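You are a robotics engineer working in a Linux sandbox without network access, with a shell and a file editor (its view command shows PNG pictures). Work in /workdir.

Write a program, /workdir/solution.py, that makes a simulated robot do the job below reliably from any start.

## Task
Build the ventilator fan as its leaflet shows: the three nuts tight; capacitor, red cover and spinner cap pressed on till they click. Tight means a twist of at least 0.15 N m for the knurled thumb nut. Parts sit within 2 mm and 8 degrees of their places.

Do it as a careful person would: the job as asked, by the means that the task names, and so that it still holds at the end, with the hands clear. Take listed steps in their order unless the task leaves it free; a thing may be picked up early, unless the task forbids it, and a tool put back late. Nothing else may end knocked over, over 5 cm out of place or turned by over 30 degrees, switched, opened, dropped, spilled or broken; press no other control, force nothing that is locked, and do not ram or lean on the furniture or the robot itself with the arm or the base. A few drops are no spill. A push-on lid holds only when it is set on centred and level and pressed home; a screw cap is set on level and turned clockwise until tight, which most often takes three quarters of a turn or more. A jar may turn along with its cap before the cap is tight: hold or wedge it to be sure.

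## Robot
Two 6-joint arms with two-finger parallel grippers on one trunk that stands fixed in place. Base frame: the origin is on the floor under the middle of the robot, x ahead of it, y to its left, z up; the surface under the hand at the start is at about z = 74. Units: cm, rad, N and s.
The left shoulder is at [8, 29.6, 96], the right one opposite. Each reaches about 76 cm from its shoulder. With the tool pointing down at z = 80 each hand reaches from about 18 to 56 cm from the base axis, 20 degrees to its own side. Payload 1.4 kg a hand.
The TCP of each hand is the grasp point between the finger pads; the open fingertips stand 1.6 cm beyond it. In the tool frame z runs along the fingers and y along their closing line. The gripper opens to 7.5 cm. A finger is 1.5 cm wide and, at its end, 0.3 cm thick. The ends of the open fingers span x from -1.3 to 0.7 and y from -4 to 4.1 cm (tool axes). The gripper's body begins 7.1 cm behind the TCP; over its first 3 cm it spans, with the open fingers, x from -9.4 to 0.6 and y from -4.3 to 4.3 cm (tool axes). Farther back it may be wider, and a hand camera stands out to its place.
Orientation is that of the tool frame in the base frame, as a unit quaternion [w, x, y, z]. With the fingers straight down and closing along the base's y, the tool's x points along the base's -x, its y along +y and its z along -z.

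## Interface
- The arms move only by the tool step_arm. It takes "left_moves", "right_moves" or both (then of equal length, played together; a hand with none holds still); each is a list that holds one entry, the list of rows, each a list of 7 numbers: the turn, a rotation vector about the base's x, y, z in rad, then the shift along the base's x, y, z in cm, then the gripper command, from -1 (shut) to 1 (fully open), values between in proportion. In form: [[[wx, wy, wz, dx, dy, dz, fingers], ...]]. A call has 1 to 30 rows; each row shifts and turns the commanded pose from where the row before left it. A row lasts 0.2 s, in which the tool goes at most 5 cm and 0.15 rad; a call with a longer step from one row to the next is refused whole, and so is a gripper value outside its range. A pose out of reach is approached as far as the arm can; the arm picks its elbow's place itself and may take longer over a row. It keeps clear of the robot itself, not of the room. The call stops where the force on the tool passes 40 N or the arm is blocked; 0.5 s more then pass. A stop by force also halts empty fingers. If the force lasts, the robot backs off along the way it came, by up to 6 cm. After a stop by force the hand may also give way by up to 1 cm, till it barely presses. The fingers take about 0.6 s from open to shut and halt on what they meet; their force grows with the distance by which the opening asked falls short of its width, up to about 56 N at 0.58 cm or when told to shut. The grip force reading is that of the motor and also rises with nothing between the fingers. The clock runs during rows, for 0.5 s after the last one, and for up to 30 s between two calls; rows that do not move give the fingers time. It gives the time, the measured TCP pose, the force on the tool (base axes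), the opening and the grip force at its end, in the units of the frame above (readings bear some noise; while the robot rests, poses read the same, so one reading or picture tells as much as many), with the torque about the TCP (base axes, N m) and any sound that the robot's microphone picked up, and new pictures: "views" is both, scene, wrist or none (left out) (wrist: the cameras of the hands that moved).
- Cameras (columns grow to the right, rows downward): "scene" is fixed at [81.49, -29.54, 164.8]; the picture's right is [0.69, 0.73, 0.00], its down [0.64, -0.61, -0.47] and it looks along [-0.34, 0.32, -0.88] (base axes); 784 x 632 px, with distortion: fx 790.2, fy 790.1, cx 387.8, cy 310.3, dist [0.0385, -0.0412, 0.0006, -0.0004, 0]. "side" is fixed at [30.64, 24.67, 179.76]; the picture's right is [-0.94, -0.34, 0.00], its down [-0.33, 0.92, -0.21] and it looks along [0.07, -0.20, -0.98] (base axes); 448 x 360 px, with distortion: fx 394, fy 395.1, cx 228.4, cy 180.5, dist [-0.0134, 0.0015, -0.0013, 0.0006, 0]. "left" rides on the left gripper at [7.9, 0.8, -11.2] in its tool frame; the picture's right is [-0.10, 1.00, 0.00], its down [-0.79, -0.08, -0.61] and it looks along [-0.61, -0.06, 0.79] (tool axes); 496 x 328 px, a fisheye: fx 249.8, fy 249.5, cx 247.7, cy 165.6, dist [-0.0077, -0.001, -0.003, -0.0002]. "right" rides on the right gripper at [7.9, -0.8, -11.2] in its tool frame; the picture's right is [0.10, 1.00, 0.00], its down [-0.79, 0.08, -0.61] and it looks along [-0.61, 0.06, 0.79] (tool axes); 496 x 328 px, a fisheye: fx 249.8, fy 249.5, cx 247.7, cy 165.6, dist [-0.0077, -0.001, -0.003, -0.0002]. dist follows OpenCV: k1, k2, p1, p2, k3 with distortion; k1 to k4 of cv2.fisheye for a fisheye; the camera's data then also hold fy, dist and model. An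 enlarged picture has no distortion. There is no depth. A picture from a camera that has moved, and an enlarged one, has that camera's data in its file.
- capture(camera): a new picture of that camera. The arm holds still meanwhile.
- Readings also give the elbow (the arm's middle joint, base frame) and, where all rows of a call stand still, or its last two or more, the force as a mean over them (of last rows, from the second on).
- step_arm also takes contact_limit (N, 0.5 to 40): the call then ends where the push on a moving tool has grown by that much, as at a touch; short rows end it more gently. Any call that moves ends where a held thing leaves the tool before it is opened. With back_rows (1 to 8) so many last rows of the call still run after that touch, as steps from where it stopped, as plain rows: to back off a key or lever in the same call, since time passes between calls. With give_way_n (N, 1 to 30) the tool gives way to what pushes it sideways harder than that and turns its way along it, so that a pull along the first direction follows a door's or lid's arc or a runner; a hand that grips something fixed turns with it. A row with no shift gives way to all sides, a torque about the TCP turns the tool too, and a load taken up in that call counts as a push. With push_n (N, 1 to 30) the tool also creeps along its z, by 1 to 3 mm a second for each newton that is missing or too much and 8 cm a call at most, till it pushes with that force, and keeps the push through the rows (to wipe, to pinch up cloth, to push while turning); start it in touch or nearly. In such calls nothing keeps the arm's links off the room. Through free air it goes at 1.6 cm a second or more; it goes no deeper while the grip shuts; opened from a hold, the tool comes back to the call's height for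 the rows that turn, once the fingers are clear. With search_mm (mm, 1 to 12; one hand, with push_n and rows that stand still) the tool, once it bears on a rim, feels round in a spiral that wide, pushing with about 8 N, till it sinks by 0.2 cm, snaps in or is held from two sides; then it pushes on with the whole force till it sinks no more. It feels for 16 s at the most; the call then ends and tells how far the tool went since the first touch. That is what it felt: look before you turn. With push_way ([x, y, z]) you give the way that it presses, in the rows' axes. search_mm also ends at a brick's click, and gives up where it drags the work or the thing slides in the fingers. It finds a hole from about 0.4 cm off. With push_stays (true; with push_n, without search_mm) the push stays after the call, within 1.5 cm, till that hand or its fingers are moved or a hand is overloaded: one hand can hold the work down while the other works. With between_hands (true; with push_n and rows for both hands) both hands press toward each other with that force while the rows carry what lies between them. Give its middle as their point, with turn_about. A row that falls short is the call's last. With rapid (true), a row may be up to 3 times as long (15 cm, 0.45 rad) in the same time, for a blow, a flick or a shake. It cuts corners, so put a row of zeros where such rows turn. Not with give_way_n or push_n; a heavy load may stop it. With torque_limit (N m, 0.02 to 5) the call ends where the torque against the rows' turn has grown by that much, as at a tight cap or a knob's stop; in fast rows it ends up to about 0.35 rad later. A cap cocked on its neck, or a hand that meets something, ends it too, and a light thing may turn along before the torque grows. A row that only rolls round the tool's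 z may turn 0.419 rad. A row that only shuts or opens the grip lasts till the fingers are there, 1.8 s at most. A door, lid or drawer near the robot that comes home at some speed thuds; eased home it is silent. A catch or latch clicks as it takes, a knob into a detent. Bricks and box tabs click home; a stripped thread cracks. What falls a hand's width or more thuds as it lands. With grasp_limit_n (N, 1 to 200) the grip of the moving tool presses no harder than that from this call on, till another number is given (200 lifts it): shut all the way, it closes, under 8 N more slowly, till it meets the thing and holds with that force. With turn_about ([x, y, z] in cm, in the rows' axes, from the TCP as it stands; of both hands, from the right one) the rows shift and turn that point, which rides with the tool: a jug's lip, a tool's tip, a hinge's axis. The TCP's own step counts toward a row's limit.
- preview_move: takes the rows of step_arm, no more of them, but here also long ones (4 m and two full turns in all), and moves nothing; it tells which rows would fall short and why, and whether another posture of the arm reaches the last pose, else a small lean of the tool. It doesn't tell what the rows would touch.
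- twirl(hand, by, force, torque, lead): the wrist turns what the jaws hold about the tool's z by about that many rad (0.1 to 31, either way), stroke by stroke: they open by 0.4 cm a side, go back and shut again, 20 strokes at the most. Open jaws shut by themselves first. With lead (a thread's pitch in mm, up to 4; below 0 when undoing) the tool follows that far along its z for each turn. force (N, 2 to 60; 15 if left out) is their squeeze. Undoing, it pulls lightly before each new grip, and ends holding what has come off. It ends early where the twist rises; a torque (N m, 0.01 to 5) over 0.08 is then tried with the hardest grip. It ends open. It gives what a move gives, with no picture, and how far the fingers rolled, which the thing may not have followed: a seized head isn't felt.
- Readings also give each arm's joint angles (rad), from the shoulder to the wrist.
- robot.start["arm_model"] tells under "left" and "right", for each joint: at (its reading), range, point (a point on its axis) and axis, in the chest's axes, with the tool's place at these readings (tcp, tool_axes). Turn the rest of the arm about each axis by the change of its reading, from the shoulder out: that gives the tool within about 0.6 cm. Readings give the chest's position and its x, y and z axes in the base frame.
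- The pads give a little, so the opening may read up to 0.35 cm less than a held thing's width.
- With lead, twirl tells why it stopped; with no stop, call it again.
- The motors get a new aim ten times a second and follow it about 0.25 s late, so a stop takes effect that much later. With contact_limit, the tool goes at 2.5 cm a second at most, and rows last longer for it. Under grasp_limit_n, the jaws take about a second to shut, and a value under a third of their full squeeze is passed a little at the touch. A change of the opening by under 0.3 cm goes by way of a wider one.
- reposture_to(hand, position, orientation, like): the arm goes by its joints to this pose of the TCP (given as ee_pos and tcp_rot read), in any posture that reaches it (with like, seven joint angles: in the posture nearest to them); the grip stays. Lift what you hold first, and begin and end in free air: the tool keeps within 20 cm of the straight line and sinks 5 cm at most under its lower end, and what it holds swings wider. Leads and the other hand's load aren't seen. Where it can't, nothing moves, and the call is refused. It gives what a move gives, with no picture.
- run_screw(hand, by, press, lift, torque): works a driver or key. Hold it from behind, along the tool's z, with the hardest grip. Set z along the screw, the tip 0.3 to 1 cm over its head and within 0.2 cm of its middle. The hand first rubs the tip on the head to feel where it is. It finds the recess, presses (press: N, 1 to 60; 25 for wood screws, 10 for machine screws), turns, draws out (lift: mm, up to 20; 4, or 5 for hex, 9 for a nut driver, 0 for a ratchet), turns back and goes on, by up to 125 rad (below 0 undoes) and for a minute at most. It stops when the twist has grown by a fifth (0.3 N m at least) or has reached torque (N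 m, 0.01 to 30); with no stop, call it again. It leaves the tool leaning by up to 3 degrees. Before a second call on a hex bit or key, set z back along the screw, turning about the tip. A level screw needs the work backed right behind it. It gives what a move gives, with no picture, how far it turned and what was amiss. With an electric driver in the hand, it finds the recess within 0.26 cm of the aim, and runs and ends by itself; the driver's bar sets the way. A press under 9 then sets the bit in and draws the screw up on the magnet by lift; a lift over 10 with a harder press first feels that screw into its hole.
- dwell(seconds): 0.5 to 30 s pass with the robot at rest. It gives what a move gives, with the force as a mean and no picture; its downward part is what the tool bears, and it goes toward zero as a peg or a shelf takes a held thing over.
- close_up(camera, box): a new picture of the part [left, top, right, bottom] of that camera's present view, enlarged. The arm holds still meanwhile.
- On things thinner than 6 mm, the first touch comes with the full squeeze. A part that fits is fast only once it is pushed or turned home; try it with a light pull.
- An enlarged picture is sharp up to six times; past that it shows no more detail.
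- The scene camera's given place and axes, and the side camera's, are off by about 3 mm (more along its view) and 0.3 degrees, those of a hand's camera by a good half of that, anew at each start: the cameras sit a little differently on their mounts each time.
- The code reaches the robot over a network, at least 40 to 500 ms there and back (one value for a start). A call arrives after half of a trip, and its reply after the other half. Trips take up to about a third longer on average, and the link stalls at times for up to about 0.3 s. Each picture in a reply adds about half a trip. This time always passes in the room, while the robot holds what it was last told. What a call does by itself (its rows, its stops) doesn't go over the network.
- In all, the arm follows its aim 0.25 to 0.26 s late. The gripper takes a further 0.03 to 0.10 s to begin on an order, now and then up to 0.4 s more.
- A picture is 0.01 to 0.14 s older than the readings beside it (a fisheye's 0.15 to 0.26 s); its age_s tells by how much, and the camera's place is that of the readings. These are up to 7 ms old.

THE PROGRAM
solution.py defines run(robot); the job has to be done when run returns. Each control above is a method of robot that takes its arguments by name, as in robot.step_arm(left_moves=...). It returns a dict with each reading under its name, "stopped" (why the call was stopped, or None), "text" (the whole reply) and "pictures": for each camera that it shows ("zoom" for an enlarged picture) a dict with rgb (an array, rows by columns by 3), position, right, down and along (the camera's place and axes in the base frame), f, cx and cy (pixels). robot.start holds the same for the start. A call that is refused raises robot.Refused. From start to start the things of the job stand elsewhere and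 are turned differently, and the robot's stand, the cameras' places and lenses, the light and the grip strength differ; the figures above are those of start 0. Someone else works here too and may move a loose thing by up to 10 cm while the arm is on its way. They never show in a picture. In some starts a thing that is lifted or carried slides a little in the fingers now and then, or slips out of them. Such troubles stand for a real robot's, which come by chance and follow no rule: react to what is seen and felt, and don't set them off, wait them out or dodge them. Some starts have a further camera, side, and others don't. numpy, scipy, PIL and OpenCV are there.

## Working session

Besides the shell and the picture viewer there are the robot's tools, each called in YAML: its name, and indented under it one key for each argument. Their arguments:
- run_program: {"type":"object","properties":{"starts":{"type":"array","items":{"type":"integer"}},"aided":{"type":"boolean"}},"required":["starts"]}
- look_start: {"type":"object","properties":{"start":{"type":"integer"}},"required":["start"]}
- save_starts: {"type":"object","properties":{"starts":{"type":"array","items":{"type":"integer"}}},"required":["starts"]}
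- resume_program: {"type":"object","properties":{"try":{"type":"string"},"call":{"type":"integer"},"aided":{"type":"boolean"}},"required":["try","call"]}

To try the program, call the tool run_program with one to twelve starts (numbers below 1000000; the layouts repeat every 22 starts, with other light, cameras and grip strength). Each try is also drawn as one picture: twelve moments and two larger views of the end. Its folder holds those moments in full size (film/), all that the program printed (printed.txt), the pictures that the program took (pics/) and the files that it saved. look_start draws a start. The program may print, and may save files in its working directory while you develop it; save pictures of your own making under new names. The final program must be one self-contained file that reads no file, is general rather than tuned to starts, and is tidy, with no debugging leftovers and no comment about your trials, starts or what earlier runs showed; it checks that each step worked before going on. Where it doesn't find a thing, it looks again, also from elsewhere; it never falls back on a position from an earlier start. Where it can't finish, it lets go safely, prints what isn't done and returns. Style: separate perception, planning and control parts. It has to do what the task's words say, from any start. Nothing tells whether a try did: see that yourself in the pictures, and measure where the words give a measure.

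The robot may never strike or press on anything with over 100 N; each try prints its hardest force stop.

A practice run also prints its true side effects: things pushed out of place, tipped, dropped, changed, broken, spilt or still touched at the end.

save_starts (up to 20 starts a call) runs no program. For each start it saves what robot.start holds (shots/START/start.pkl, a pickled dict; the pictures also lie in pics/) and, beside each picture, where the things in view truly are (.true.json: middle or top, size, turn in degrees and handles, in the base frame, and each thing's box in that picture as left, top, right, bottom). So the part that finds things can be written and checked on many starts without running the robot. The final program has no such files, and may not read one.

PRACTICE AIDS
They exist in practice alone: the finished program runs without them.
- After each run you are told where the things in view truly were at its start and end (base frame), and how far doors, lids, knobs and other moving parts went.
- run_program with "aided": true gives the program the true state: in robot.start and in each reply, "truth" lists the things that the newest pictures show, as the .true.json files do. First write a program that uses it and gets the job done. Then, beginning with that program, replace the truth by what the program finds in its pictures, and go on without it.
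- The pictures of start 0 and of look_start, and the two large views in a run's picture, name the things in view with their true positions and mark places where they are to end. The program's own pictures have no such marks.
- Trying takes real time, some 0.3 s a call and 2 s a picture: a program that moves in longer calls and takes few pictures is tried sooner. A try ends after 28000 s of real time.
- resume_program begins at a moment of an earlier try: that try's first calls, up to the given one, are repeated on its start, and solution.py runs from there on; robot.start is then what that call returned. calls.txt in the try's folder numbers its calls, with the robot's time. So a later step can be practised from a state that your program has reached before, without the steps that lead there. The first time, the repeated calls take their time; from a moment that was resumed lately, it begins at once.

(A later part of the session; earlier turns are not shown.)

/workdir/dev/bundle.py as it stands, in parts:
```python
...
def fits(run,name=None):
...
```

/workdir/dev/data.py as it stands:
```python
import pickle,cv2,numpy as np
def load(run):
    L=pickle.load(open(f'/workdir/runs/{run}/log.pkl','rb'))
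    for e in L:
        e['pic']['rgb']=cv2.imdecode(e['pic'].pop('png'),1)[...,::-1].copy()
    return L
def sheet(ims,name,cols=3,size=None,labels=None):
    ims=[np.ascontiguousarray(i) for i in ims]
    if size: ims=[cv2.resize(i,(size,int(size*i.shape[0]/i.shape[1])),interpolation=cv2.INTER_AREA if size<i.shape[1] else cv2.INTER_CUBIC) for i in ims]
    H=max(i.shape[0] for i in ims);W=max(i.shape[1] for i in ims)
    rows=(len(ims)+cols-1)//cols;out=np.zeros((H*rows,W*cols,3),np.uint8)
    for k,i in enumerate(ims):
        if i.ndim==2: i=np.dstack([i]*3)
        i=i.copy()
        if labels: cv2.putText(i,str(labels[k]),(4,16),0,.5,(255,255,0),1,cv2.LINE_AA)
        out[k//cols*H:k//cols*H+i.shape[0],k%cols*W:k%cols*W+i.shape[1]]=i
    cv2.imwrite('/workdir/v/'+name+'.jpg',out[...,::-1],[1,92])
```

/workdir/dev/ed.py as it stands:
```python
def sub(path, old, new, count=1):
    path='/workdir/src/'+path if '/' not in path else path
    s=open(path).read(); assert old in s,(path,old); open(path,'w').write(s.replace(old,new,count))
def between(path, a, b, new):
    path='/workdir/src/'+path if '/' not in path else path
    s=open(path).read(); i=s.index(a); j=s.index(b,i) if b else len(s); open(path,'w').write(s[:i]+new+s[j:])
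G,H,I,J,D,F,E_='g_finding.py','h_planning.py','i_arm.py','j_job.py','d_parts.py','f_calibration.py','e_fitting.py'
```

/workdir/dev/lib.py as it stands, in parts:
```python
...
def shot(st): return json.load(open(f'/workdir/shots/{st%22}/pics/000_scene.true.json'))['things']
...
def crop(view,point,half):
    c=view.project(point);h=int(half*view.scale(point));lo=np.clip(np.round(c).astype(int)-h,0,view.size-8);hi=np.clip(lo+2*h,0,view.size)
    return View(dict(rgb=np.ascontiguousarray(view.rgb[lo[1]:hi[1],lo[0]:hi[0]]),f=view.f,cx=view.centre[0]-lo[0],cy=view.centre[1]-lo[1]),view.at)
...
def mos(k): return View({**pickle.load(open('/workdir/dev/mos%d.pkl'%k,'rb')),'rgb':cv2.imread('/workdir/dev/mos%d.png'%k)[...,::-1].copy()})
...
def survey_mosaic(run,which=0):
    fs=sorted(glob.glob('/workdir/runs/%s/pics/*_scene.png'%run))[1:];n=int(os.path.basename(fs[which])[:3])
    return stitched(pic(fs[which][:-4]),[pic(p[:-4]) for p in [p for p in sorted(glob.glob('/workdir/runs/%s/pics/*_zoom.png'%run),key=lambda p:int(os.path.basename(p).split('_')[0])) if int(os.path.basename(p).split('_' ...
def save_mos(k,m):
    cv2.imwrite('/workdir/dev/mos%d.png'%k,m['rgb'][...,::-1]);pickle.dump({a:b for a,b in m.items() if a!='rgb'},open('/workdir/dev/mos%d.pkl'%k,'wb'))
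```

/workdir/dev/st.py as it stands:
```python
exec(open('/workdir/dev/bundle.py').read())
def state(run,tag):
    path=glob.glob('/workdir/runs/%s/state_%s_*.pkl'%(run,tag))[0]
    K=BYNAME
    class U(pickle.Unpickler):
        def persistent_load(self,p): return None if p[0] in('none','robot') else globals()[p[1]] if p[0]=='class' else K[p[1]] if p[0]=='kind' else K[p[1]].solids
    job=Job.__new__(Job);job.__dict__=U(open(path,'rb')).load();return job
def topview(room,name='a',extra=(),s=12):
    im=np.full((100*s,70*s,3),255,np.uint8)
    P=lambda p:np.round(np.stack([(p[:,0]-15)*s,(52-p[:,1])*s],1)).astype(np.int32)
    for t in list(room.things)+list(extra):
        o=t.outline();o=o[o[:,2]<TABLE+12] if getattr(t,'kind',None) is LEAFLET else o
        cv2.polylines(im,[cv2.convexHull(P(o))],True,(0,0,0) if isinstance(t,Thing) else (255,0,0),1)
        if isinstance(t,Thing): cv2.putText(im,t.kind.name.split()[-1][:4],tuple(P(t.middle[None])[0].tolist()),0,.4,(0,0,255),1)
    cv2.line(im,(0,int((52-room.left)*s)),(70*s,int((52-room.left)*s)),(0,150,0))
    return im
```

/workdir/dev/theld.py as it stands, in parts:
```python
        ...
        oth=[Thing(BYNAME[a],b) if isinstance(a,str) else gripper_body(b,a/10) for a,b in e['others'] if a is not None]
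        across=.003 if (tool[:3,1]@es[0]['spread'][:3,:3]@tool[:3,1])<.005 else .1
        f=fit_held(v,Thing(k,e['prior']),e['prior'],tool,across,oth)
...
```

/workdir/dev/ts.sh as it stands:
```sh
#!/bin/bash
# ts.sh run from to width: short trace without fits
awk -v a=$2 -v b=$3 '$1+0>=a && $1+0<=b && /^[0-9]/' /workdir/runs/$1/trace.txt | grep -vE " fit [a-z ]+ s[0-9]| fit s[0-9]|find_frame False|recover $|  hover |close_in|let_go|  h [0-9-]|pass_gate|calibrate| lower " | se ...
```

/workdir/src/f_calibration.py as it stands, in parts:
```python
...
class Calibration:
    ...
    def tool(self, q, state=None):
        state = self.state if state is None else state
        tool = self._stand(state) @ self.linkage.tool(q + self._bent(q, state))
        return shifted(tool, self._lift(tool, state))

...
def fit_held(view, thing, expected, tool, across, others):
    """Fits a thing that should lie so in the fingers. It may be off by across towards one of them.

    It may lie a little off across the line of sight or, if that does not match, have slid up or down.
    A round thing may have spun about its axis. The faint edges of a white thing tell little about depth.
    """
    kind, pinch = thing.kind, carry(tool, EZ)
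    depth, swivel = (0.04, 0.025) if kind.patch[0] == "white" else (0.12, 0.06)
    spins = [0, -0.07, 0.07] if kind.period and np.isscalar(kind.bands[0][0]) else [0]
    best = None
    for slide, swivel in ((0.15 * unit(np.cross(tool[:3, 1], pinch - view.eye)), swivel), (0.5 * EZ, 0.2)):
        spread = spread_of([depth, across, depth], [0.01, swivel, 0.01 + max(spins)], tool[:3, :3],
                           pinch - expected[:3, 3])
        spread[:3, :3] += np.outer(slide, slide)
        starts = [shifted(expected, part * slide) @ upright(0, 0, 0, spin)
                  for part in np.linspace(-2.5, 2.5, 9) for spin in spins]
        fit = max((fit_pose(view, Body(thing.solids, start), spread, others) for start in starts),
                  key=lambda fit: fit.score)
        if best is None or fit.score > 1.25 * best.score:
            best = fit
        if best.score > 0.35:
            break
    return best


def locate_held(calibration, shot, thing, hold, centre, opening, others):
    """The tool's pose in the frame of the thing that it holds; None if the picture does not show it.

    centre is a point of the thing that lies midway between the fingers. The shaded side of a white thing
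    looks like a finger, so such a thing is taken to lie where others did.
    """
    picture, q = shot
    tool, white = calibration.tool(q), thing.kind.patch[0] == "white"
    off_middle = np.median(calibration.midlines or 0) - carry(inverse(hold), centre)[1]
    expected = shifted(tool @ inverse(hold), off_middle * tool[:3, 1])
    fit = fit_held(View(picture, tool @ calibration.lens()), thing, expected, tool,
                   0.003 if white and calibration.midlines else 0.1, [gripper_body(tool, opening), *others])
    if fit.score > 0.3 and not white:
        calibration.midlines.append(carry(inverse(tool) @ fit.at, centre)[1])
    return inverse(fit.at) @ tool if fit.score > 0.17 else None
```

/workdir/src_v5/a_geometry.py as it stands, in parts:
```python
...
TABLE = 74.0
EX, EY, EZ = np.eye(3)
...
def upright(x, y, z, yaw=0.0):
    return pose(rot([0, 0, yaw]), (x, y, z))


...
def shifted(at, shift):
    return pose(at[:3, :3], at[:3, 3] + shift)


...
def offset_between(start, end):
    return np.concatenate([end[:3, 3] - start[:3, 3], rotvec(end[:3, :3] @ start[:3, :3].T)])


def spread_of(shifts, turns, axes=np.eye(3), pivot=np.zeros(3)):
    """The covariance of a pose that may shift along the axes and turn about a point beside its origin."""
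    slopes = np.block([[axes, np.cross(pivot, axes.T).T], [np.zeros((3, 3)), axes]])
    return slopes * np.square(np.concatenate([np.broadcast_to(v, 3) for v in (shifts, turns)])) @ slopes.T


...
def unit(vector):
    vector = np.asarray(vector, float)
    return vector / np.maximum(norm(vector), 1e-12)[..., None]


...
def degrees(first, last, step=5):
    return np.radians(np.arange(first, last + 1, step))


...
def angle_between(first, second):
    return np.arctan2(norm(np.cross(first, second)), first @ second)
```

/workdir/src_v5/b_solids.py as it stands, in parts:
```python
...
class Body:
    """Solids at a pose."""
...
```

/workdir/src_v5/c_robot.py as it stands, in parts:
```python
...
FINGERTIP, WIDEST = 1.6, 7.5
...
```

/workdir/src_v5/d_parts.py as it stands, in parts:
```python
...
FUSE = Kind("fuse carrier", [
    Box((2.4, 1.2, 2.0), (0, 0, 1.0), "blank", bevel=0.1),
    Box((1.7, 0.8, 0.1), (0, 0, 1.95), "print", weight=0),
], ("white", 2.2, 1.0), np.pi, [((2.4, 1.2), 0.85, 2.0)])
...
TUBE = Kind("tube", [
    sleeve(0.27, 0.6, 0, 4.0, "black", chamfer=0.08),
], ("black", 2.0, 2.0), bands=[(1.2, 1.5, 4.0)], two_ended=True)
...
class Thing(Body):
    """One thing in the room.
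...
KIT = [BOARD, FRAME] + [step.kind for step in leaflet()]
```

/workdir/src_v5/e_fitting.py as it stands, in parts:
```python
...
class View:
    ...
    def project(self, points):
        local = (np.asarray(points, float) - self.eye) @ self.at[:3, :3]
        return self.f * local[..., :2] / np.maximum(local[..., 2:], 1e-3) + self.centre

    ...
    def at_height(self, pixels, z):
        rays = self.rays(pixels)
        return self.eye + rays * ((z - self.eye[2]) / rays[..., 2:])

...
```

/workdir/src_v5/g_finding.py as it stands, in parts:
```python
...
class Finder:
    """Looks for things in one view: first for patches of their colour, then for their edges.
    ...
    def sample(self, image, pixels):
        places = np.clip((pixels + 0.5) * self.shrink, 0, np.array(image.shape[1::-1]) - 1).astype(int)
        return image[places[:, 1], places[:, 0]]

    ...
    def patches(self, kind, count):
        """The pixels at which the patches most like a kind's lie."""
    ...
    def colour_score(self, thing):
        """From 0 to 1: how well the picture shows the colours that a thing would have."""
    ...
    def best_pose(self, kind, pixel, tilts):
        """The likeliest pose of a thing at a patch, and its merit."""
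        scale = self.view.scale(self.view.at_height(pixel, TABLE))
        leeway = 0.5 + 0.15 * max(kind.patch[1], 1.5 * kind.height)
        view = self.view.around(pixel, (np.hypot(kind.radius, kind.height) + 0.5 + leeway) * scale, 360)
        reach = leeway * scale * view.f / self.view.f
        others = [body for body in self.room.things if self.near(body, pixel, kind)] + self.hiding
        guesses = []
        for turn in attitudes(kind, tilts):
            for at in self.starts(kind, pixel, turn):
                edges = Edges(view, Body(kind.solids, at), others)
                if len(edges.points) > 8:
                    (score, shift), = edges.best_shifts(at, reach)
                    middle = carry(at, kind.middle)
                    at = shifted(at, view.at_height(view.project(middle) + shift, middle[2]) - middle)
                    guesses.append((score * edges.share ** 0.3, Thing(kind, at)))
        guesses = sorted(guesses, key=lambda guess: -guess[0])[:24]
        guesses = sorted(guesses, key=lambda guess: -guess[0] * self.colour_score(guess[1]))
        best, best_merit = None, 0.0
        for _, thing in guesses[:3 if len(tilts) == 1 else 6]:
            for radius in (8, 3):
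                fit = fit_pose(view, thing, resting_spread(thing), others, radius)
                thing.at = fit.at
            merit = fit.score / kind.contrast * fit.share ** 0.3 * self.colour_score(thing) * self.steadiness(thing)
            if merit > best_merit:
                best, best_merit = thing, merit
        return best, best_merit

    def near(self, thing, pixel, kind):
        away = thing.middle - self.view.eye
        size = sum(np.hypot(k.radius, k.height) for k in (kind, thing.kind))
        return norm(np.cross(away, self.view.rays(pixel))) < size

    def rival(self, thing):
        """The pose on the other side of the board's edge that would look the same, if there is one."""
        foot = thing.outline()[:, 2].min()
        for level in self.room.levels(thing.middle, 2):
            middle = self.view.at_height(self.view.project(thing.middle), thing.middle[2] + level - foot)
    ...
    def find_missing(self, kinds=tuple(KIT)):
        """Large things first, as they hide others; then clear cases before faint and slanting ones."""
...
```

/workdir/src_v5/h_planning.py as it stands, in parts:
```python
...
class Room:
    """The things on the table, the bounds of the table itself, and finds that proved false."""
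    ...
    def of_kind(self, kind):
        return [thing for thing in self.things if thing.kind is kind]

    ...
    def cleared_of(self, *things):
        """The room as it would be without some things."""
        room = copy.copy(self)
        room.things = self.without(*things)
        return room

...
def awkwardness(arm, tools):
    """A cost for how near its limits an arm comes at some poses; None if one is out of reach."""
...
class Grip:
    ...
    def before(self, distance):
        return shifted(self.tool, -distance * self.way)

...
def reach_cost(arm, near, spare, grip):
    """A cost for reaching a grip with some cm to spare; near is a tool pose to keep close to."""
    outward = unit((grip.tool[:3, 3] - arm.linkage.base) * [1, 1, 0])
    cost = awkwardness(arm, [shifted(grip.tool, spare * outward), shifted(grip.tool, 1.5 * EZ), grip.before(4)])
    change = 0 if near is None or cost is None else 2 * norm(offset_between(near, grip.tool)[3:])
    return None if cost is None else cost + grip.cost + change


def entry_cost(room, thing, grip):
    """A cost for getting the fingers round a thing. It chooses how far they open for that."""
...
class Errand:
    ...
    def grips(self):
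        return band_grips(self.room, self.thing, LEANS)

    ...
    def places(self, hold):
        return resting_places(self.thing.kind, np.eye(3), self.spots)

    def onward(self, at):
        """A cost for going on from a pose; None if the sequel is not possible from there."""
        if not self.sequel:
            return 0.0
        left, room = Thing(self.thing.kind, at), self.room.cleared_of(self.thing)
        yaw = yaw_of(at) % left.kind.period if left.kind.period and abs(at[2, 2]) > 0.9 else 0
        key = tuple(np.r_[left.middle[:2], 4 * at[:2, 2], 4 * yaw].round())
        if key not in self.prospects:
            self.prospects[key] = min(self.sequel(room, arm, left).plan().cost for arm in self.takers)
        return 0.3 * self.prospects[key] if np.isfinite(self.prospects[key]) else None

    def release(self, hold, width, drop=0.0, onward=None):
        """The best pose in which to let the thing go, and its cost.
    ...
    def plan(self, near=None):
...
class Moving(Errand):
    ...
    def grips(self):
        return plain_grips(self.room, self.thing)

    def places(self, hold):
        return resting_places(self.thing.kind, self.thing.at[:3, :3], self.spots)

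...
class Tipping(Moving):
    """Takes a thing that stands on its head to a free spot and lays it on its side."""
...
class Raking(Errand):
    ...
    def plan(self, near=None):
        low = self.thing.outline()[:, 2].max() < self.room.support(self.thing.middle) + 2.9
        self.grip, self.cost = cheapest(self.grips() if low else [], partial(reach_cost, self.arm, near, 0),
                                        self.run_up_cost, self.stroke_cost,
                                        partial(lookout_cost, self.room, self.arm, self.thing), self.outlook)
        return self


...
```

View /workdir/v/see.jpg

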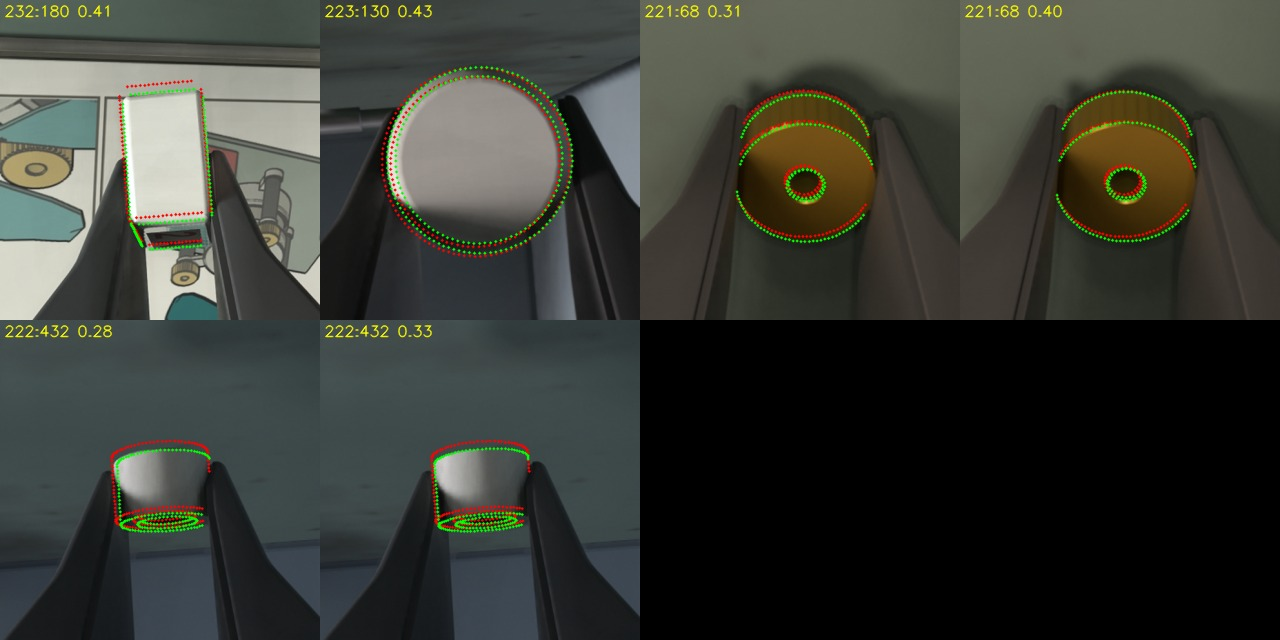

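```bash
cd /workdir && python - <<'E'
exec(open('dev/ed.py').read())
between(F,'        starts = [shifted(expected, part','        if best is None or','''        fits = []
        for spin, part in itertools.product(spins, np.linspace(-2.5, 2.5, 9)):
            start = Body(thing.solids, shifted(expected, part * slide) @ upright(0, 0, 0, spin))
            fit = (fit_pose if part else search_pose)(view, start, spread, others)
            fits.append((fit.score * np.exp(-part ** 2 / 30), fit))
        fit = max(fits, key=lambda pair: pair[0])[1]
''')
E
export OPENBLAS_NUM_THREADS=1; python dev/theld.py 016 | grep -v "232 5\|232 6" | cut -c1-120 | head -16
cat > /tmp/t.py <<'E'
exec(open('/workdir/dev/st.py').read())
for tag in ('r_168','r_214'):
    import glob
    job=state('016_start231',tag.split('_')[0]+'_'+tag.split('_')[1][:2]) if False else None
E
sed -i "s#state_%s_\*.pkl'%(run,tag))\[0\]#state_%s*.pkl'%(run,tag if '_' in tag else tag+'_'))[0]#" dev/st.py
cat > /tmp/t.py <<'E'
exec(open('/workdir/dev/st.py').read())
import collections
for tag,cls in (('r_168',Tipping),('r_214',Errand)):
    job=state('016_start231',tag);room=job.room;th=room.of_kind(FUSE)[0];arm=job.arms[1];print(th.at,th.misses)
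    th.misses=0
    for near in (None,arm.tool):
        e=cls(room,arm,th,job.arms).plan(near);print(e.cost)
    cnt=collections.Counter()
    for g in e.grips():
        for name,st in (('reach',partial(reach_cost,arm,None,0)),('entry',partial(entry_cost,room,th)),('look',partial(lookout_cost,room,arm,th)),('rel',lambda g:None if e.release(g.hold,g.width)[0] is None else 0)):
            if st(g) is None: cnt[name]+=1;break
        else: cnt['ok']+=1
    print(cnt)
E
python /tmp/t.py
```

```text
221 68 take nut           s0.40>0.31 d [-0.04  0.04 -0.06] r [-0.1 -1.6  0. ]
221 428 take rotor         s0.37>0.37 d [0.06 0.03 1.28] r [-0.3  2.4 -0. ]
221 534 take bearing       s0.34>0.46 d [-0.26 -0.04  0.57] r [-0.  -0.1  0. ]
222 432 take nylon spacer  s0.28>0.27 d [-0.19  0.02  0.13] r [-0.  -0.9  3.7]
223 130 take capacitor     s0.43>0.38 d [0.2  0.04 0.22] r [0.1 8.5 0.1]
224 434 take bearing       s0.39>0.37 d [-0.3   0.02 -0.1 ] r [ 0.   0.4 -0. ]
232 135 take capacitor     s0.23>0.35 d [0.21 0.01 0.09] r [1.4 0.2 3.5]
232 477      end shield    s0.32>0.48 d [ 0.06 -0.01  0.08] r [ 0.2 -0.7 -3.2]
232 494      end shield    s0.31>0.47 d [ 0.01  0.01 -0.07] r [-0.1 -0.1 -3.3]
239 60 take spinner cap   s0.61>0.48 d [-0.    0.02 -0.  ] r [-0.   0.2  0. ]
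239 164 take fuse carrier  s0.34>0.30 d [ 0.26  0.05 -0.31] r [-10.2  -0.2  -6.1]
bearing        n26 mean [ 0.42  0.42 -0.06  0.01  0.01 -0.   -0.31 -0.01] sd [0.11 0.03 0.13 0.07 0.82 0.04]
frame          n11 mean [ 0.45  0.46 -0.03  0.01 -0.05 -0.02 -0.66 -0.23] sd [0.09 0.04 0.06 0.24 0.88 0.38]
capacitor      n19 mean [ 0.46  0.46 -0.02  0.01 -0.   -0.03  0.24  0.2 ] sd [0.09 0.03 0.07 0.46 2.02 0.81]
fuse carrier   n21 mean [ 0.47  0.45 -0.02  0.01 -0.03 -0.51 -0.07 -0.19] sd [0.09 0.02 0.08 2.18 0.65 1.39]
red cover      n15 mean [ 0.58  0.58 -0.01  0.   -0.07  0.08  0.92 -0.03] sd [0.09 0.02 0.1  0.15 1.18 0.21]
[[  0.27   0.96  -0.    43.83]
 [  0.96  -0.27  -0.02 -42.36]
 [ -0.02   0.    -1.    75.89]
 [  0.     0.     0.     1.  ]] 1
inf
inf
Counter({'entry': 28, 'reach': 27, 'rel': 21})
[[ -0.26  -0.01  -0.96  47.02]
 [ -0.97   0.01   0.26 -43.43]
 [  0.01   1.    -0.02  74.56]
 [  0.     0.     0.     1.  ]] 1
inf
inf
Counter({'reach': 5, 'entry': 1})
```

```bash
cd /workdir && python - <<'E'
exec(open('dev/ed.py').read())
between(F,'    best = None\n    for slide, swivel','def locate_held(','''    best, best_merit = None, 0.0
    for slide, swivel in ((0.15 * unit(np.cross(tool[:3, 1], pinch - view.eye)), swivel), (0.5 * EZ, 0.2)):
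        spread = spread_of([depth, across, depth], [0.01, swivel, 0.01 + max(spins)], tool[:3, :3],
                           pinch - expected[:3, 3])
        spread[:3, :3] += np.outer(slide, slide)
        handicap = 1.25 if best else 1.0
        for spin, part in itertools.product(spins, np.linspace(-2.5, 2.5, 9)):
            start = Body(thing.solids, shifted(expected, part * slide) @ upright(0, 0, 0, spin))
            fit = (fit_pose if part else search_pose)(view, start, spread, others)
            offset = offset_between(expected, fit.at)
            merit = fit.score / (1 + offset @ np.linalg.solve(spread, offset) / 40) / handicap
            if best is None or merit > best_merit:
                best, best_merit = fit, merit
        if best.score > 0.35:
            break
    return best


''')
sub(F,'0.003 if white and calibration.midlines else 0.1','0.01 if white and calibration.midlines else 0.1')
E
sed -i 's/across=.003 if/across=.01 if/' dev/theld.py
export OPENBLAS_NUM_THREADS=1; python dev/theld.py 016 | grep -v "232 5\|232 6" | cut -c1-150
```

```text
221 68 take nut           s0.40>0.31 d [-0.04  0.04 -0.06] r [-0.1 -1.6  0. ]
221 428 take rotor         s0.37>0.44 d [0.09 0.01 1.4 ] r [-0.4  1.   0. ]
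222 432 take nylon spacer  s0.28>0.22 d [-0.09  0.   -0.06] r [-0.   0.1  0. ]
223 130 take capacitor     s0.43>0.38 d [0.2  0.04 0.22] r [0.1 8.5 0.1]
224 434 take bearing       s0.39>0.37 d [-0.3   0.02 -0.1 ] r [ 0.   0.4 -0. ]
232 394 take nylon spacer  s0.30>0.23 d [-0.06  0.   -0.04] r [-0.  -0.2 -0. ]
232 477      end shield    s0.32>0.48 d [ 0.06 -0.01  0.08] r [ 0.2 -0.7 -3.2]
232 494      end shield    s0.31>0.47 d [ 0.01  0.01 -0.07] r [-0.1 -0.2 -3.3]
239 60 take spinner cap   s0.61>0.48 d [-0.    0.02 -0.01] r [-0.   0.3  0. ]
bearing        n26 mean [ 0.42  0.42 -0.05  0.01 -0.01 -0.   -0.29 -0.01] sd [0.1  0.03 0.06 0.07 0.81 0.04]
frame          n11 mean [ 0.45  0.46 -0.02  0.01 -0.05  0.   -0.67 -0.23] sd [0.09 0.04 0.06 0.16 0.89 0.39]
capacitor      n19 mean [ 0.46  0.47 -0.02  0.01 -0.   -0.03  0.17  0.1 ] sd [0.08 0.03 0.07 0.32 2.05 0.44]
fuse carrier   n21 mean [ 0.47  0.45 -0.03  0.01 -0.01 -0.01 -0.15  0.04] sd [0.07 0.02 0.05 0.22 0.63 0.24]
red cover      n15 mean [ 0.58  0.57 -0.02  0.   -0.06  0.08  0.85 -0.03] sd [0.08 0.03 0.09 0.14 1.25 0.21]
tube           n44 mean [ 0.42  0.41 -0.04  0.01 -0.02 -0.02  0.17 -0.01] sd [0.07 0.02 0.05 0.2  0.68 0.04]
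stator         n10 mean [ 0.4   0.4  -0.07  0.01 -0.03  0.08 -0.78 -0.  ] sd [0.07 0.02 0.08 0.09 0.26 0.01]
rotor          n 9 mean [ 0.41  0.42 -0.01  0.01  0.11 -0.15  0.6   0.  ] sd [0.06 0.01 0.46 0.16 0.43 0.03]
nylon spacer   n11 mean [ 0.33  0.31 -0.02  0.   -0.01 -0.02 -0.41  0.  ] sd [0.07 0.   0.04 0.04 0.34 0.01]
end shield     n33 mean [ 0.4   0.46 -0.   -0.    0.   -0.06  0.39 -1.77] sd [0.06 0.01 0.05 0.27 1.36 2.29]
nut            n29 mean [ 0.35  0.35 -0.05  0.01 -0.03  0.01 -0.21 -0.01] sd [0.07 0.03 0.05 0.05 0.85 0.02]
collar         n11 mean [ 0.45  0.45 -0.03  0.    0.05 -0.    0.82  0.  ] sd [0.08 0.02 0.04 0.04 1.33 0.01]
propeller      n16 mean [ 0.44  0.44 -0.03 -0.01 -0.02  0.09 -0.09 -0.29] sd [0.07 0.02 0.05 0.07 0.28 0.43]
spinner cap    n12 mean [ 0.43  0.42 -0.07  0.   -0.04 -0.01 -0.07  0.01] sd [0.08 0.01 0.05 0.09 0.2  0.06]
```

```bash
cd /workdir && cat > /tmp/t.py <<'E'
exec(open('/workdir/dev/st.py').read())
job=state('016_start231','r_168');room=job.room;th=room.of_kind(FUSE)[0];arm=job.arms[1];th.misses=0
e=Tipping(room,arm,th,job.arms)
for g in e.grips():
    if reach_cost(arm,None,0,g) is None or entry_cost(room,th,g) is None: continue
    hold,width=g.hold,g.width
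    tips = hold @ np.array([(x, y * (width / 2 + 0.55), FINGERTIP, 1) for x in (-0.55, 0.6) for y in (-1, 1)]).T
    P=e.places(hold);gaps=[TABLE+.08-(at[2]@tips).min() for c,at in P];tl=[np.degrees(angle_between((at@hold)[:3,2],-EZ)) for c,at in P]
    print('w%.1f tilt%d'%(width,np.degrees(angle_between(g.tool[:3,2],-EZ))),'cost %.2f'%g.cost,'gaps',np.unique(np.round(gaps,2)),'tilts',np.unique(np.round(tl)),len(P))
E
python /tmp/t.py
```

```text
w2.3 tilt14 cost 0.26 gaps [-0.15  0.37] tilts [ 75. 105.] 336
w2.3 tilt9 cost 0.17 gaps [-0.06  0.3 ] tilts [ 80. 100.] 336
w2.3 tilt4 cost 0.09 gaps [0.02 0.23] tilts [85. 95.] 336
w2.3 tilt0 cost 0.00 gaps [0.1  0.15] tilts [90.] 336
w2.3 tilt5 cost 0.09 gaps [0.07 0.18] tilts [85. 95.] 336
w2.3 tilt10 cost 0.17 gaps [-0.01  0.25] tilts [ 80. 100.] 336
w2.3 tilt14 cost 0.26 gaps [-0.1   0.32] tilts [ 75. 105.] 336
w1.1 tilt14 cost 0.26 gaps [-0.78 -0.23] tilts [ 74. 106.] 336
w1.1 tilt9 cost 0.17 gaps [-0.69 -0.3 ] tilts [ 79. 101.] 336
w1.1 tilt4 cost 0.09 gaps [-0.61 -0.37] tilts [84. 96.] 336
w1.1 tilt0 cost 0.00 gaps [-0.53 -0.44] tilts [89. 91.] 336
w1.1 tilt5 cost 0.09 gaps [-0.52 -0.45] tilts [86. 94.] 336
w1.1 tilt10 cost 0.17 gaps [-0.6  -0.38] tilts [81. 99.] 336
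w1.1 tilt15 cost 0.26 gaps [-0.69 -0.31] tilts [ 76. 104.] 336
w1.1 tilt15 cost 0.26 gaps [-0.74 -0.26] tilts [ 76. 104.] 336
w1.1 tilt10 cost 0.17 gaps [-0.65 -0.33] tilts [81. 99.] 336
w1.1 tilt5 cost 0.09 gaps [-0.57 -0.4 ] tilts [86. 94.] 336
w1.1 tilt0 cost 0.00 gaps [-0.49 -0.48] tilts [89. 91.] 336
w1.1 tilt4 cost 0.09 gaps [-0.56 -0.42] tilts [84. 96.] 336
w1.1 tilt9 cost 0.17 gaps [-0.64 -0.35] tilts [ 79. 101.] 336
w1.1 tilt14 cost 0.26 gaps [-0.73 -0.28] tilts [ 74. 106.] 336
```

```bash
cd /workdir && python - <<'E'
exec(open('dev/ed.py').read())
sub(H,'''    cost = awkwardness(arm, [shifted(grip.tool, spare * outward), shifted(grip.tool, 1.5 * EZ), grip.before(4)])
''','''    tools = [shifted(grip.tool, way * outward) for way in {spare, -spare}]
    cost = awkwardness(arm, [*tools, shifted(grip.tool, 1.5 * EZ), grip.before(4)])
''')
sub(H,'''        """A cost for going on from a pose; None if the sequel is not possible from there."""''','''        """A cost for going on from a pose; None if the sequel is not possible from there with some margin."""''')
sub(H,'''        left, room = Thing(self.thing.kind, at), self.room.cleared_of(self.thing)
        yaw =''','''        left, room = Thing(self.thing.kind, at), self.room.cleared_of(self.thing)
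        left.misses = 2
        yaw =''')
sub(H,"self.takers)\n        return 0.3 * self.prospects[key]","self.takers) - left.misses\n        return 0.3 * self.prospects[key]")
E
grep -n "ROOM" runs/016_start223/trace.txt | cut -c1-900; a=$(grep "fit step:tube" runs/016_start223/trace.txt | sed -n 3p | cut -d' ' -f1); dev/ts.sh 016_start223 $a $((a+70)) 150 | head -50; cat runs/016_start223/printed.txt | cut -c1-200 | head -30; ls runs/016_start223/*.pkl | tr '\n' ' '
```

```text
58:66 116 ROOM board[51.2 16.5 74. ] frame[ 50.  -11.9  74. ] leaflet[73.7 -6.7 74. ] propeller[65.6 -4.4 74. ] shield[ 61.9 -30.   74. ] stator[ 29.  -13.7  74. ] cover[ 47.4 -28.8  73.9] nut[55.4 30.1 74. ] nut[36.1  3.  74. ] nut[69.2 12.6 74. ] collar[64.7  5.3 74. ] spacer[ 61.3 -16.   74. ] tube[ 61.8 -21.3  74. ] bearing[51.1  3.1 74. ] bearing[47.3  9.2 75.2] tube[43.8  1.2 74. ] carrier[39.1 15.5 75.1] capacitor[51.2 25.8 75.2] T89 rotor[61.7 26.9 75.6] T89 cap[37.4 21.1 75.1] T89 missing [tube]
284 misfit -> 0.00 0.00
284 secure -> True
284 DONE tube cpu 44
284 fit step:tube
284 survey
295 room leaflet[73.7 -6.7 74. ] propeller[65.6 -4.4 74. ] shield[61.9 -30. 74. ] stator[29. -13.7 74. ] nut[69.2 12.6 74. ] collar[64.7 5.3 74. ] spa
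295 sweep [tube]
296 !! step_arm None right hand out of reach, approached as far as the arm can: row 9 (row 9: the arm would meet the robot's body; short by 1.8 cm and
298 search R [29. -36. 74.] 12 [tube] -> [tube[18.6 -31.6 74.6] T90]
298 reconsider tube[18.6 -31.6 74.6] T90
299 !! step_arm None right hand out of reach, approached as far as the arm can: row 3 (row 3: the arm would meet the robot's body; short by 3.0 cm and
301 search R [18.57 -33.56 74.6 ] 5.60 [tube] -> []
303 search R [18.57 -33.56 74.6 ] 13 [tube] -> []
304 !! step_arm None right hand out of reach, approached as far as the arm can: row 2 (row 2: the arm would meet the robot's body; short by 0.7 cm and
306 search R [18.57 -33.56 74.6 ] 5.60 [tube] -> []
308 search R [18.57 -33.56 74.6 ] 13 [tube] -> []
308 survey
319 room leaflet[73.7 -6.7 74. ] propeller[65.6 -4.4 74. ] shield[61.9 -30. 74. ] stator[29. -13.7 74. ] nut[69.2 12.6 74. ] collar[64.7 5.3 74. ] spa
319 sweep [tube]
320 !! step_arm None right hand out of reach, approached as far as the arm can: row 9 (row 9: the arm would meet the robot's body; short by 0.7 cm and
321 search R [29. -36. 74.] 12 [tube] -> []
322 !! step_arm None right hand out of reach, approached as far as the arm can: row 1 (row 1: the arm would meet the robot's body; short by 0.3 cm and
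323 search R [29. -17. 74.] 12 [tube] -> []
325 search R [48. -36. 74.] 12 [tube] -> []
327 search R [48. -17. 74.] 12 [tube] -> []
330 search L [29. 2. 74.] 12 [tube] -> []
332 search L [48. 2. 74.] 12 [tube] -> []
335 search R [67. -36. 74.] 12 [tube] -> []
337 search R [67. -17. 74.] 12 [tube] -> []
341 search L [29. 20. 74.] 12 [tube] -> [tube[37.1 24. 75.8] T89]
341 reconsider tube[37.1 24. 75.8] T89
344 search L [39.1 24.39 75.79] 5.60 [tube] -> []
347 search L [39.1 24.39 75.79] 13 [tube] -> [tube[60. 16.3 75.8] T61]
347 reconsider tube[60. 16.3 75.8] T61
350 search L [58.67 17.54 76.79] 5.60 [tube] -> []
352 search L [58.67 17.54 76.79] 13 [tube] -> []
354 search L [58.67 17.54 76.79] 5.60 [tube] -> []
Setback: no way to take the tube.
Setback: no way to take the tube.
Setback: no way to take the tube.
Setback: no way to take the tube.
Setback: no way to take the tube.
Setback: no way to take the tube.
Setback: no way to take the tube.
Setback: no way to take the tube.
Setback: no way to take the tube.
Setback: no way to take the tube.
Not done: tube, bearing, stator, rotor, nylon spacer, bearing, end shield, nut, nut, nut, collar, propeller, spinner cap.
runs/016_start223/fits.pkl runs/016_start223/replies.pkl runs/016_start223/state_f_102.pkl runs/016_start223/state_p_66.pkl runs/016_start223/state_r_384.pkl runs/016_start223/state_r_387.pkl runs/016_start223/state_r_389.pkl runs/016_start223/state_r_391.pkl runs/016_start223/state_r_393.pkl runs/016_start223/state_r_395.pkl runs/016_start223/state_r_397.pkl runs/016_start223/state_r_399.pkl runs/016_start223/state_r_401.pkl runs/016_start223/state_r_403.pkl runs/016_start223/state_s0_166.pkl runs/016_start223/state_s1_188.pkl runs/016_start223/state_s2_212.pkl runs/016_start223/state_s3_240.pkl runs/016_start223/state_s4_284.pkl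 
```

```bash
cd /workdir && dev/ts.sh 016_start223 354 388 170 | head -30; dev/ts.sh 016_start223 10 166 130 | grep -v "fit \|held\|misfit\|secure\|press\|push\| z " | head -60; grep tube shots/3/pics/000_scene.true.json | head -0; python - <<'E'
exec(open('/workdir/dev/lib.py').read())
print([(t['name'],t['centre'],t.get('tilt')) for t in shot(3) if 'tube' in t['name']])
a=cv2.imread('runs/016_start223/film/00_0s.png');fs=sorted(glob.glob('runs/016_start223/film/*'));b=cv2.imread(fs[-1]);print(a.shape,fs)
sheet([a[...,::-1],b[...,::-1]],'see',2,640)
E
```

```text
354 search L [58.67 17.54 76.79] 5.60 [tube] -> []
356 search L [58.67 17.54 76.79] 13 [tube] -> []
356 survey
368 room leaflet[73.7 -6.7 74. ] propeller[65.6 -4.4 74. ] shield[61.9 -30. 74. ] stator[29. -13.7 74. ] nut[69.2 12.6 74. ] collar[64.7 5.3 74. ] spacer[61.3 -16. 74. ] 
368 sweep [tube]
371 search L [67. 20. 74.] 12 [tube] -> []
373 search L [48. 20. 74.] 12 [tube] -> []
375 search L [67. 2. 74.] 12 [tube] -> []
377 search L [48. 2. 74.] 12 [tube] -> []
380 search L [67. 37. 74.] 12 [tube] -> [tube[56.4 43.9 74.6] T89]
380 reconsider tube[56.4 43.9 74.6] T89
382 search L [57.94 45.26 74.63] 5.60 [tube] -> [tube[56.4 44. 74.6] T89]
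382 reconsider tube[56.4 44. 74.6] T89
384 search L [57.94 45.29 74.63] 5.60 [tube] -> [tube[56.4 43.9 74.6] T89]
384 SETBACK no way to take the tube
385 fit step:tube
385 reconsider tube[56.4 43.9 74.6] T89
386 search L [57.84 45.23 74.62] 5.60 [tube] -> []
387 SETBACK no way to take the tube
387 fit step:tube
387 reconsider tube[58.5 44.8 74.7] T90
388 search L [60. 46.16 74.67] 5.60 [tube] -> []
12 room board[51.3 16.8 74. ] frame[49.9 -11.9 74. ] leaflet[73.7 -6.7 74. ] propeller[65.6 -4.4 74. ] shield[61.9 -30. 74. ] stat
12 sweep [frame]
30 reconsider capacitor[51.4 26.4 75.3] T90
34 search L [51.54 28.94 75.26] 6.76 [capacitor] -> [capacitor[51.2 25.8 75.2] T89]
34 reconsider rotor[62.1 27.3 75.6] T89
37 search L [61.78 32.31 75.64] 9.64 [rotor] -> [rotor[61.7 26.9 75.6] T89]
37 reconsider cap[36.5 21.2 74. ]
41 search L [36.52 21.21 75.01] 5.11 [spinner cap] -> []
44 search L [36.52 21.21 75.01] 13 [spinner cap] -> [cap[37.4 21.1 75.1] T89]
44 reconsider tube[44.9 -44.9 74.6] T90
47 search R [46.76 -45.66 74.6 ] 5.60 [tube] -> []
49 search R [46.76 -45.66 74.6 ] 13 [tube] -> []
51 search R [46.76 -45.66 74.6 ] 5.60 [tube] -> []
53 search R [46.76 -45.66 74.6 ] 13 [tube] -> []
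53 sweep [board,frame,capacitor,fuse carrier,red cover,tube,tube,tube,bearing,stator,rotor,nylon spacer,bearing,end shield,nut,nut
55 search R [48. -36. 74.] 12 [board,frame,capacitor,fuse carrier,red cover,tube,tube,tube,bearing,stator,rotor,nylon spacer,beari
56 !! step_arm None right hand out of reach, approached as far as the arm can: row 8 (row 8: the arm would meet the robot's body; 
58 search R [29. -36. 74.] 12 [board,frame,capacitor,fuse carrier,red cover,tube,tube,tube,bearing,stator,rotor,nylon spacer,beari
58 reconsider tube[17.9 -38.7 74.6] T89
59 !! step_arm None right hand out of reach, approached as far as the arm can: row 4 (row 4: the arm would meet the robot's body; 
60 search R [17.89 -40.7 74.6 ] 5.60 [tube] -> []
62 search R [17.89 -40.7 74.6 ] 13 [tube] -> []
63 !! step_arm None right hand out of reach, approached as far as the arm can: row 1 (row 1: the arm would meet the robot's body; 
64 search R [17.89 -40.7 74.6 ] 5.60 [tube] -> []
66 search R [17.89 -40.7 74.6 ] 13 [tube] -> []
66 ROOM board[51.2 16.5 74. ] frame[50. -11.9 74. ] leaflet[73.7 -6.7 74. ] propeller[65.6 -4.4 74. ] shield[61.9 -30. 74. ] stato
66 site_frame
66 take Errand R nut[36.1 3. 74. ] cost 0.4 tilt0 w2.2 o3.8
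76 put_down R [35. -21.5 74. ]
84 take Siting R frame[50. -11.9 74. ] cost 0.4 tilt5 w6.7 o7.5
94 put_down R [33. 0. 74.]
102 take Moving L capacitor[51.2 25.8 75.2] T89 cost 1.0 tilt0 w2.5 o4.1
113 put_down L [47.95 34.52 75.26]
121 take Errand L capacitor[47.7 34.9 75.2] T89 cost 1.7 tilt54 w2.5 o4.1
130 put_down L [45.5 34. 74. ]
138 reconsider capacitor[45.5 34.2 74. ]
141 search L [45.46 34.2 76.53] 6.76 [capacitor] -> [capacitor[45.2 34.3 74. ]]
141 take Fitting L capacitor[45.2 34.3 74. ] cost 0.3 tilt0 w2.5 o4.1
150 set_in Fitting L capacitor[45. 34.1 75.3] cost 0.3 tilt0 w2.5 o4.1
161 !! step_arm None heard: snap
166 DONE capacitor cpu 38
166 take Fitting L carrier[39.1 15.5 75.1] cost 1.7 tilt0 w1.2 o2.8
[('long distance tube', [43.6, 0.5, 76.0], 0), ('long distance tube', [45.8, 37.8, 74.6], 90), ('long distance tube', [61.5, -21.7, 76.0], 0)]
(400, 640, 3) ['runs/016_start223/film/00_0s.png', 'runs/016_start223/film/01_36s.png', 'runs/016_start223/film/02_77s.png', 'runs/016_start223/film/03_100s.png', 'runs/016_start223/film/04_133s.png', 'runs/016_start223/film/05_167s.png', 'runs/016_start223/film/06_243s.png', 'runs/016_start223/film/07_303s.png', 'runs/016_start223/film/08_378s.png', 'runs/016_start223/film/09_474s.png', 'runs/016_start223/film/10_609s.png', 'runs/016_start223/film/11_716s.png']
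```

View /workdir/v/see.jpg

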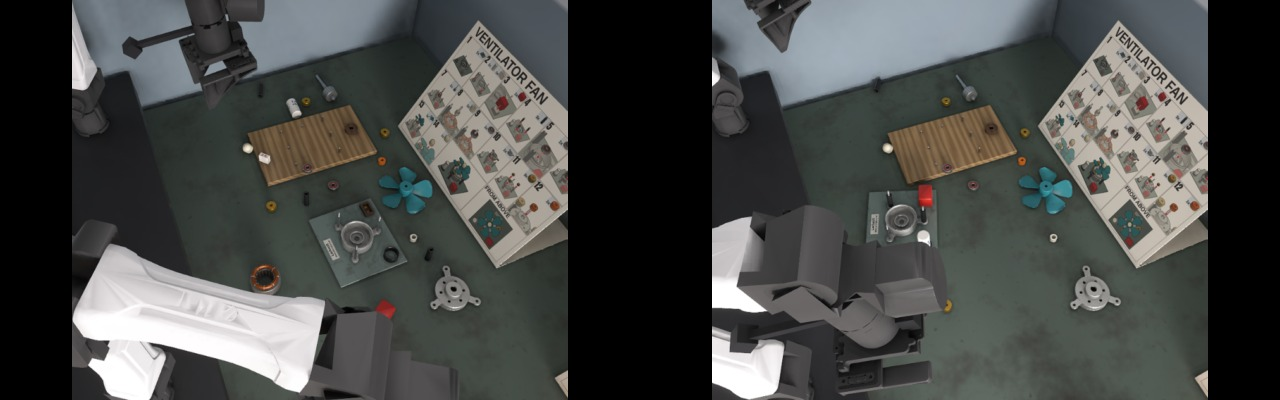

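```bash
cd /workdir && cat dev/tfind.py; python - <<'E'
exec(open('/workdir/dev/lib.py').read())
for k in (220,221,222,223,224,225,230,231,232,233,234,239):
    save_mos(k,survey_mosaic('016_start%d'%k))
xs=[];ys=[]
for k in range(20):
    T=shot(k);P=np.array([t['centre'] for t in T if 'leaflet' not in t['name']]);xs.append(P[:,0].min());ys.append(P[:,1].min())
print(np.round(xs,1),np.round(ys,1))
v=mos(223);F_=Finder(v,Room());p=v.project([45.8,37.8,74.6]);print(p,F_.sample(F_.hues,p[None]+np.array([[0,0],[2,2],[-2,-2],[0,5],[0,-5],[25,0],[-25,0]])))
c=crop(v,np.array([45.8,37.8,74.6]),8).rgb;L=cv2.resize(F_.likeness('black'),tuple(v.size));x,y=p.astype(int);h=c.shape[0]//2
sheet([c,(L[y-h:y+h,x-h:x+h]*255).astype(np.uint8)],'see',2,400)
E
```

```text
exec(open('/workdir/dev/lib.py').read())
_bp=Finder.best_pose
def bp(s,*a):
    t,m=_bp(s,*a)
    if t is not None: t.merit=m
    return t,m
Finder.best_pose=bp
if __name__=='__main__':
    for k in [int(a) for a in sys.argv[1:]]:
        v=mos(k);room=Room();t0=time.process_time();Finder(v,room).find_missing();T=shot(k);line=[];off=(room.frame.middle-T[0]['centre'])*[1,1,0]
        for th in room.things:
            if th.kind is LEAFLET: continue
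            c=[t for t in T if KINDS.get(t['name'].split()[-1]) is th.kind];s='%s %.2f%s'%(th.kind.name.split()[-1][:5],th.merit,'?'*int(th.doubtful))+(' T%d'%np.degrees(th.tilt) if th.tilt>.1 else '');bad=0
            if c:
                t=min(c,key=lambda t:norm(np.array(t['centre'])-th.middle));d=th.middle-t['centre']-off;
                if norm(d)>1.5 or abs(d[2])>.45 or abs(t['tilt']-np.degrees(th.tilt))>12: s+=' BAD %s true %s T%d'%(d.round(1),t['centre'],t['tilt']);bad=1
            if bad or th.tilt>.1 or th.kind in (CAP,): line.append(s+('' if bad else str(th.middle.round(0)[:2])))
        print(k,'%.0fs'%(time.process_time()-t0),'missing',[m.name for m in room.missing()],' | '.join(line),flush=True)
        pickle.dump([(t.kind.name,t.at) for t in room.things],open('/workdir/dev/found%d.pkl'%k,'wb'))
[26.8 34.9 31.5 29.  30.5 30.1 31.2 33.  23.6 27.8 30.6 32.1 27.9 24.  34.7 28.  33.4 28.1 24.6 33.1] [-34.7 -37.3 -31.7 -30.6 -32.1 -29.2 -32.1 -42.9 -38.1 -27.4 -23.4 -35.3 -21.3 -36.2 -34.9 -23.9 -29.  -26.8 -34.9 -28.9]
[807.71 399.26] [[-0.38  0.03  0.1 ]
 [-0.44  0.05  0.1 ]
 [-0.38  0.03  0.1 ]
 [-0.1   0.09  0.08]
 [-0.36  0.01  0.1 ]
 [ 0.03 -0.03  0.  ]
 [-0.06 -0.03  0.01]]
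```

View /workdir/v/see.jpg

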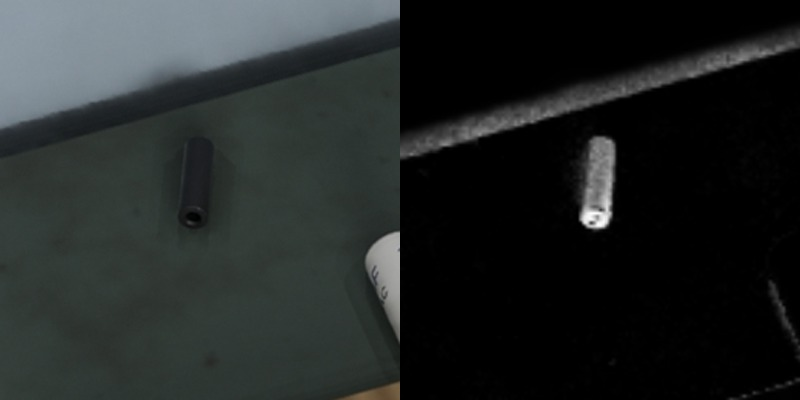

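```bash
cd /workdir && export OPENBLAS_NUM_THREADS=1; cat > /tmp/t.py <<'E'
exec(open('/workdir/dev/lib.py').read())
for k in (223,18):
    v=mos(k);room=Room();F_=Finder(v,room);F_.find_missing([x for x in KIT if x is not TUBE]);print(k,room.left,[t['centre'] for t in shot(k) if 'tube' in t['name']])
    for p in F_.patches(TUBE,12):
        t,m=F_.best_pose(TUBE,p,[0,90,180]);print(v.at_height(p,74.6).round(0),'%.2f'%m, '' if t is None else 'T%d col %.2f'%(np.degrees(t.tilt),F_.colour_score(t)))
E
python /tmp/t.py
```

```text
223 43.08921555098003 [[43.6, 0.5, 76.0], [45.8, 37.8, 74.6], [61.5, -21.7, 76.0]]
[ 62. -21.  75.] 0.43 T0 col 0.79
[ 30. -12.  75.] 0.14 T90 col 0.80
[44.  2. 75.] 0.40 T0 col 0.74
[55. -5. 75.] 0.05 T0 col 0.39
[45. 38. 75.] 0.18 T90 col 0.54
[63. 17. 75.] 0.06 T89 col 0.33
[ 48. -46.  75.] 0.21 T90 col 0.50
[ 79. -44.  75.] 0.17 T90 col 0.42
[38. 24. 75.] 0.02 T90 col 0.20
[73. -5. 75.] 0.07 T89 col 0.28
[ 63. -26.  75.] 0.00 
[ 45. -33.  75.] 0.01 T90 col 0.21
18 43.845810963551585 [[56.9, 5.2, 74.6], [64.2, -14.0, 76.0], [40.9, 26.5, 74.6]]
[ 65. -13.  75.] 0.43 T0 col 0.80
[57.  6. 75.] 0.28 T90 col 0.84
[53. -8. 75.] 0.12 T89 col 0.50
[41. 28. 75.] 0.16 T90 col 0.65
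[18. 14. 75.] 0.07 T89 col 0.36
[66. 19. 75.] 0.07 T90 col 0.34
[ 49. -46.  75.] 0.01 T89 col 0.31
[ 66. -26.  75.] 0.03 T89 col 0.23
[ 40. -44.  75.] 0.00 T89 col 0.15
[ 48. -28.  75.] 0.00 
[ 31. -35.  75.] 0.04 T90 col 0.66
[50. 29. 75.] 0.06 T89 col 0.77
```

```bash
cd /workdir && export OPENBLAS_NUM_THREADS=1; (python dev/tfind.py 220 221 222 223 224 225 > /tmp/f1.txt 2>&1 &) ; python dev/tfind.py 230 231 232 233 234 239 > /tmp/f2.txt 2>&1; sleep 8; cat /tmp/f1.txt /tmp/f2.txt | cut -c1-330; python - <<'E'
exec(open('/workdir/dev/lib.py').read())
v=mos(223);sheet([crop(v,np.array([48,-46,74.6]),10).rgb,crop(v,np.array([79,-44,74.6]),10).rgb],'see',2,300)
E
```

```text
220 7s missing [] cap 0.54?[61. 35.]
221 10s missing ['bearing'] cap 0.40?[44. 17.]
222 9s missing [] cap 0.53?[64.  6.] | capac 0.37? T89[70. 13.]
223 11s missing [] capac 0.47? T90[52. 29.] | rotor 0.42? T89[62. 32.] | cap 0.41?[37. 21.] | tube 0.21? T90 BAD [-15.  -24.5  -1.4] true [61.5, -21.7, 76.0] T0
224 6s missing [] cap 0.58?[46. 30.]
225 12s missing [] space 0.52? BAD [ 0.7  2.4 -1.2] true [42.8, 26.1, 75.7] T0 | cap 0.42?[67. 21.] | carri 0.38? T89 BAD [ 0.5  1.5 -1.1] true [61.6, 27.2, 76.2] T0
230 8s missing [] cap 0.60?[68. 29.] | carri 0.46? T89[54. 31.]
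231 9s missing [] carri 0.41? T89[68. 10.] | cap 0.29?[52. 28.]
232 11s missing ['nut', 'collar'] cap 0.45?[43. 21.] | capac 0.30? T89[70. 26.]
233 12s missing ['capacitor', 'nut', 'spinner cap'] 
234 9s missing ['bearing'] cap 0.39?[48. -5.]
239 8s missing [] cap 0.56?[34. -2.] | carri 0.48? T90[69. 10.]
```

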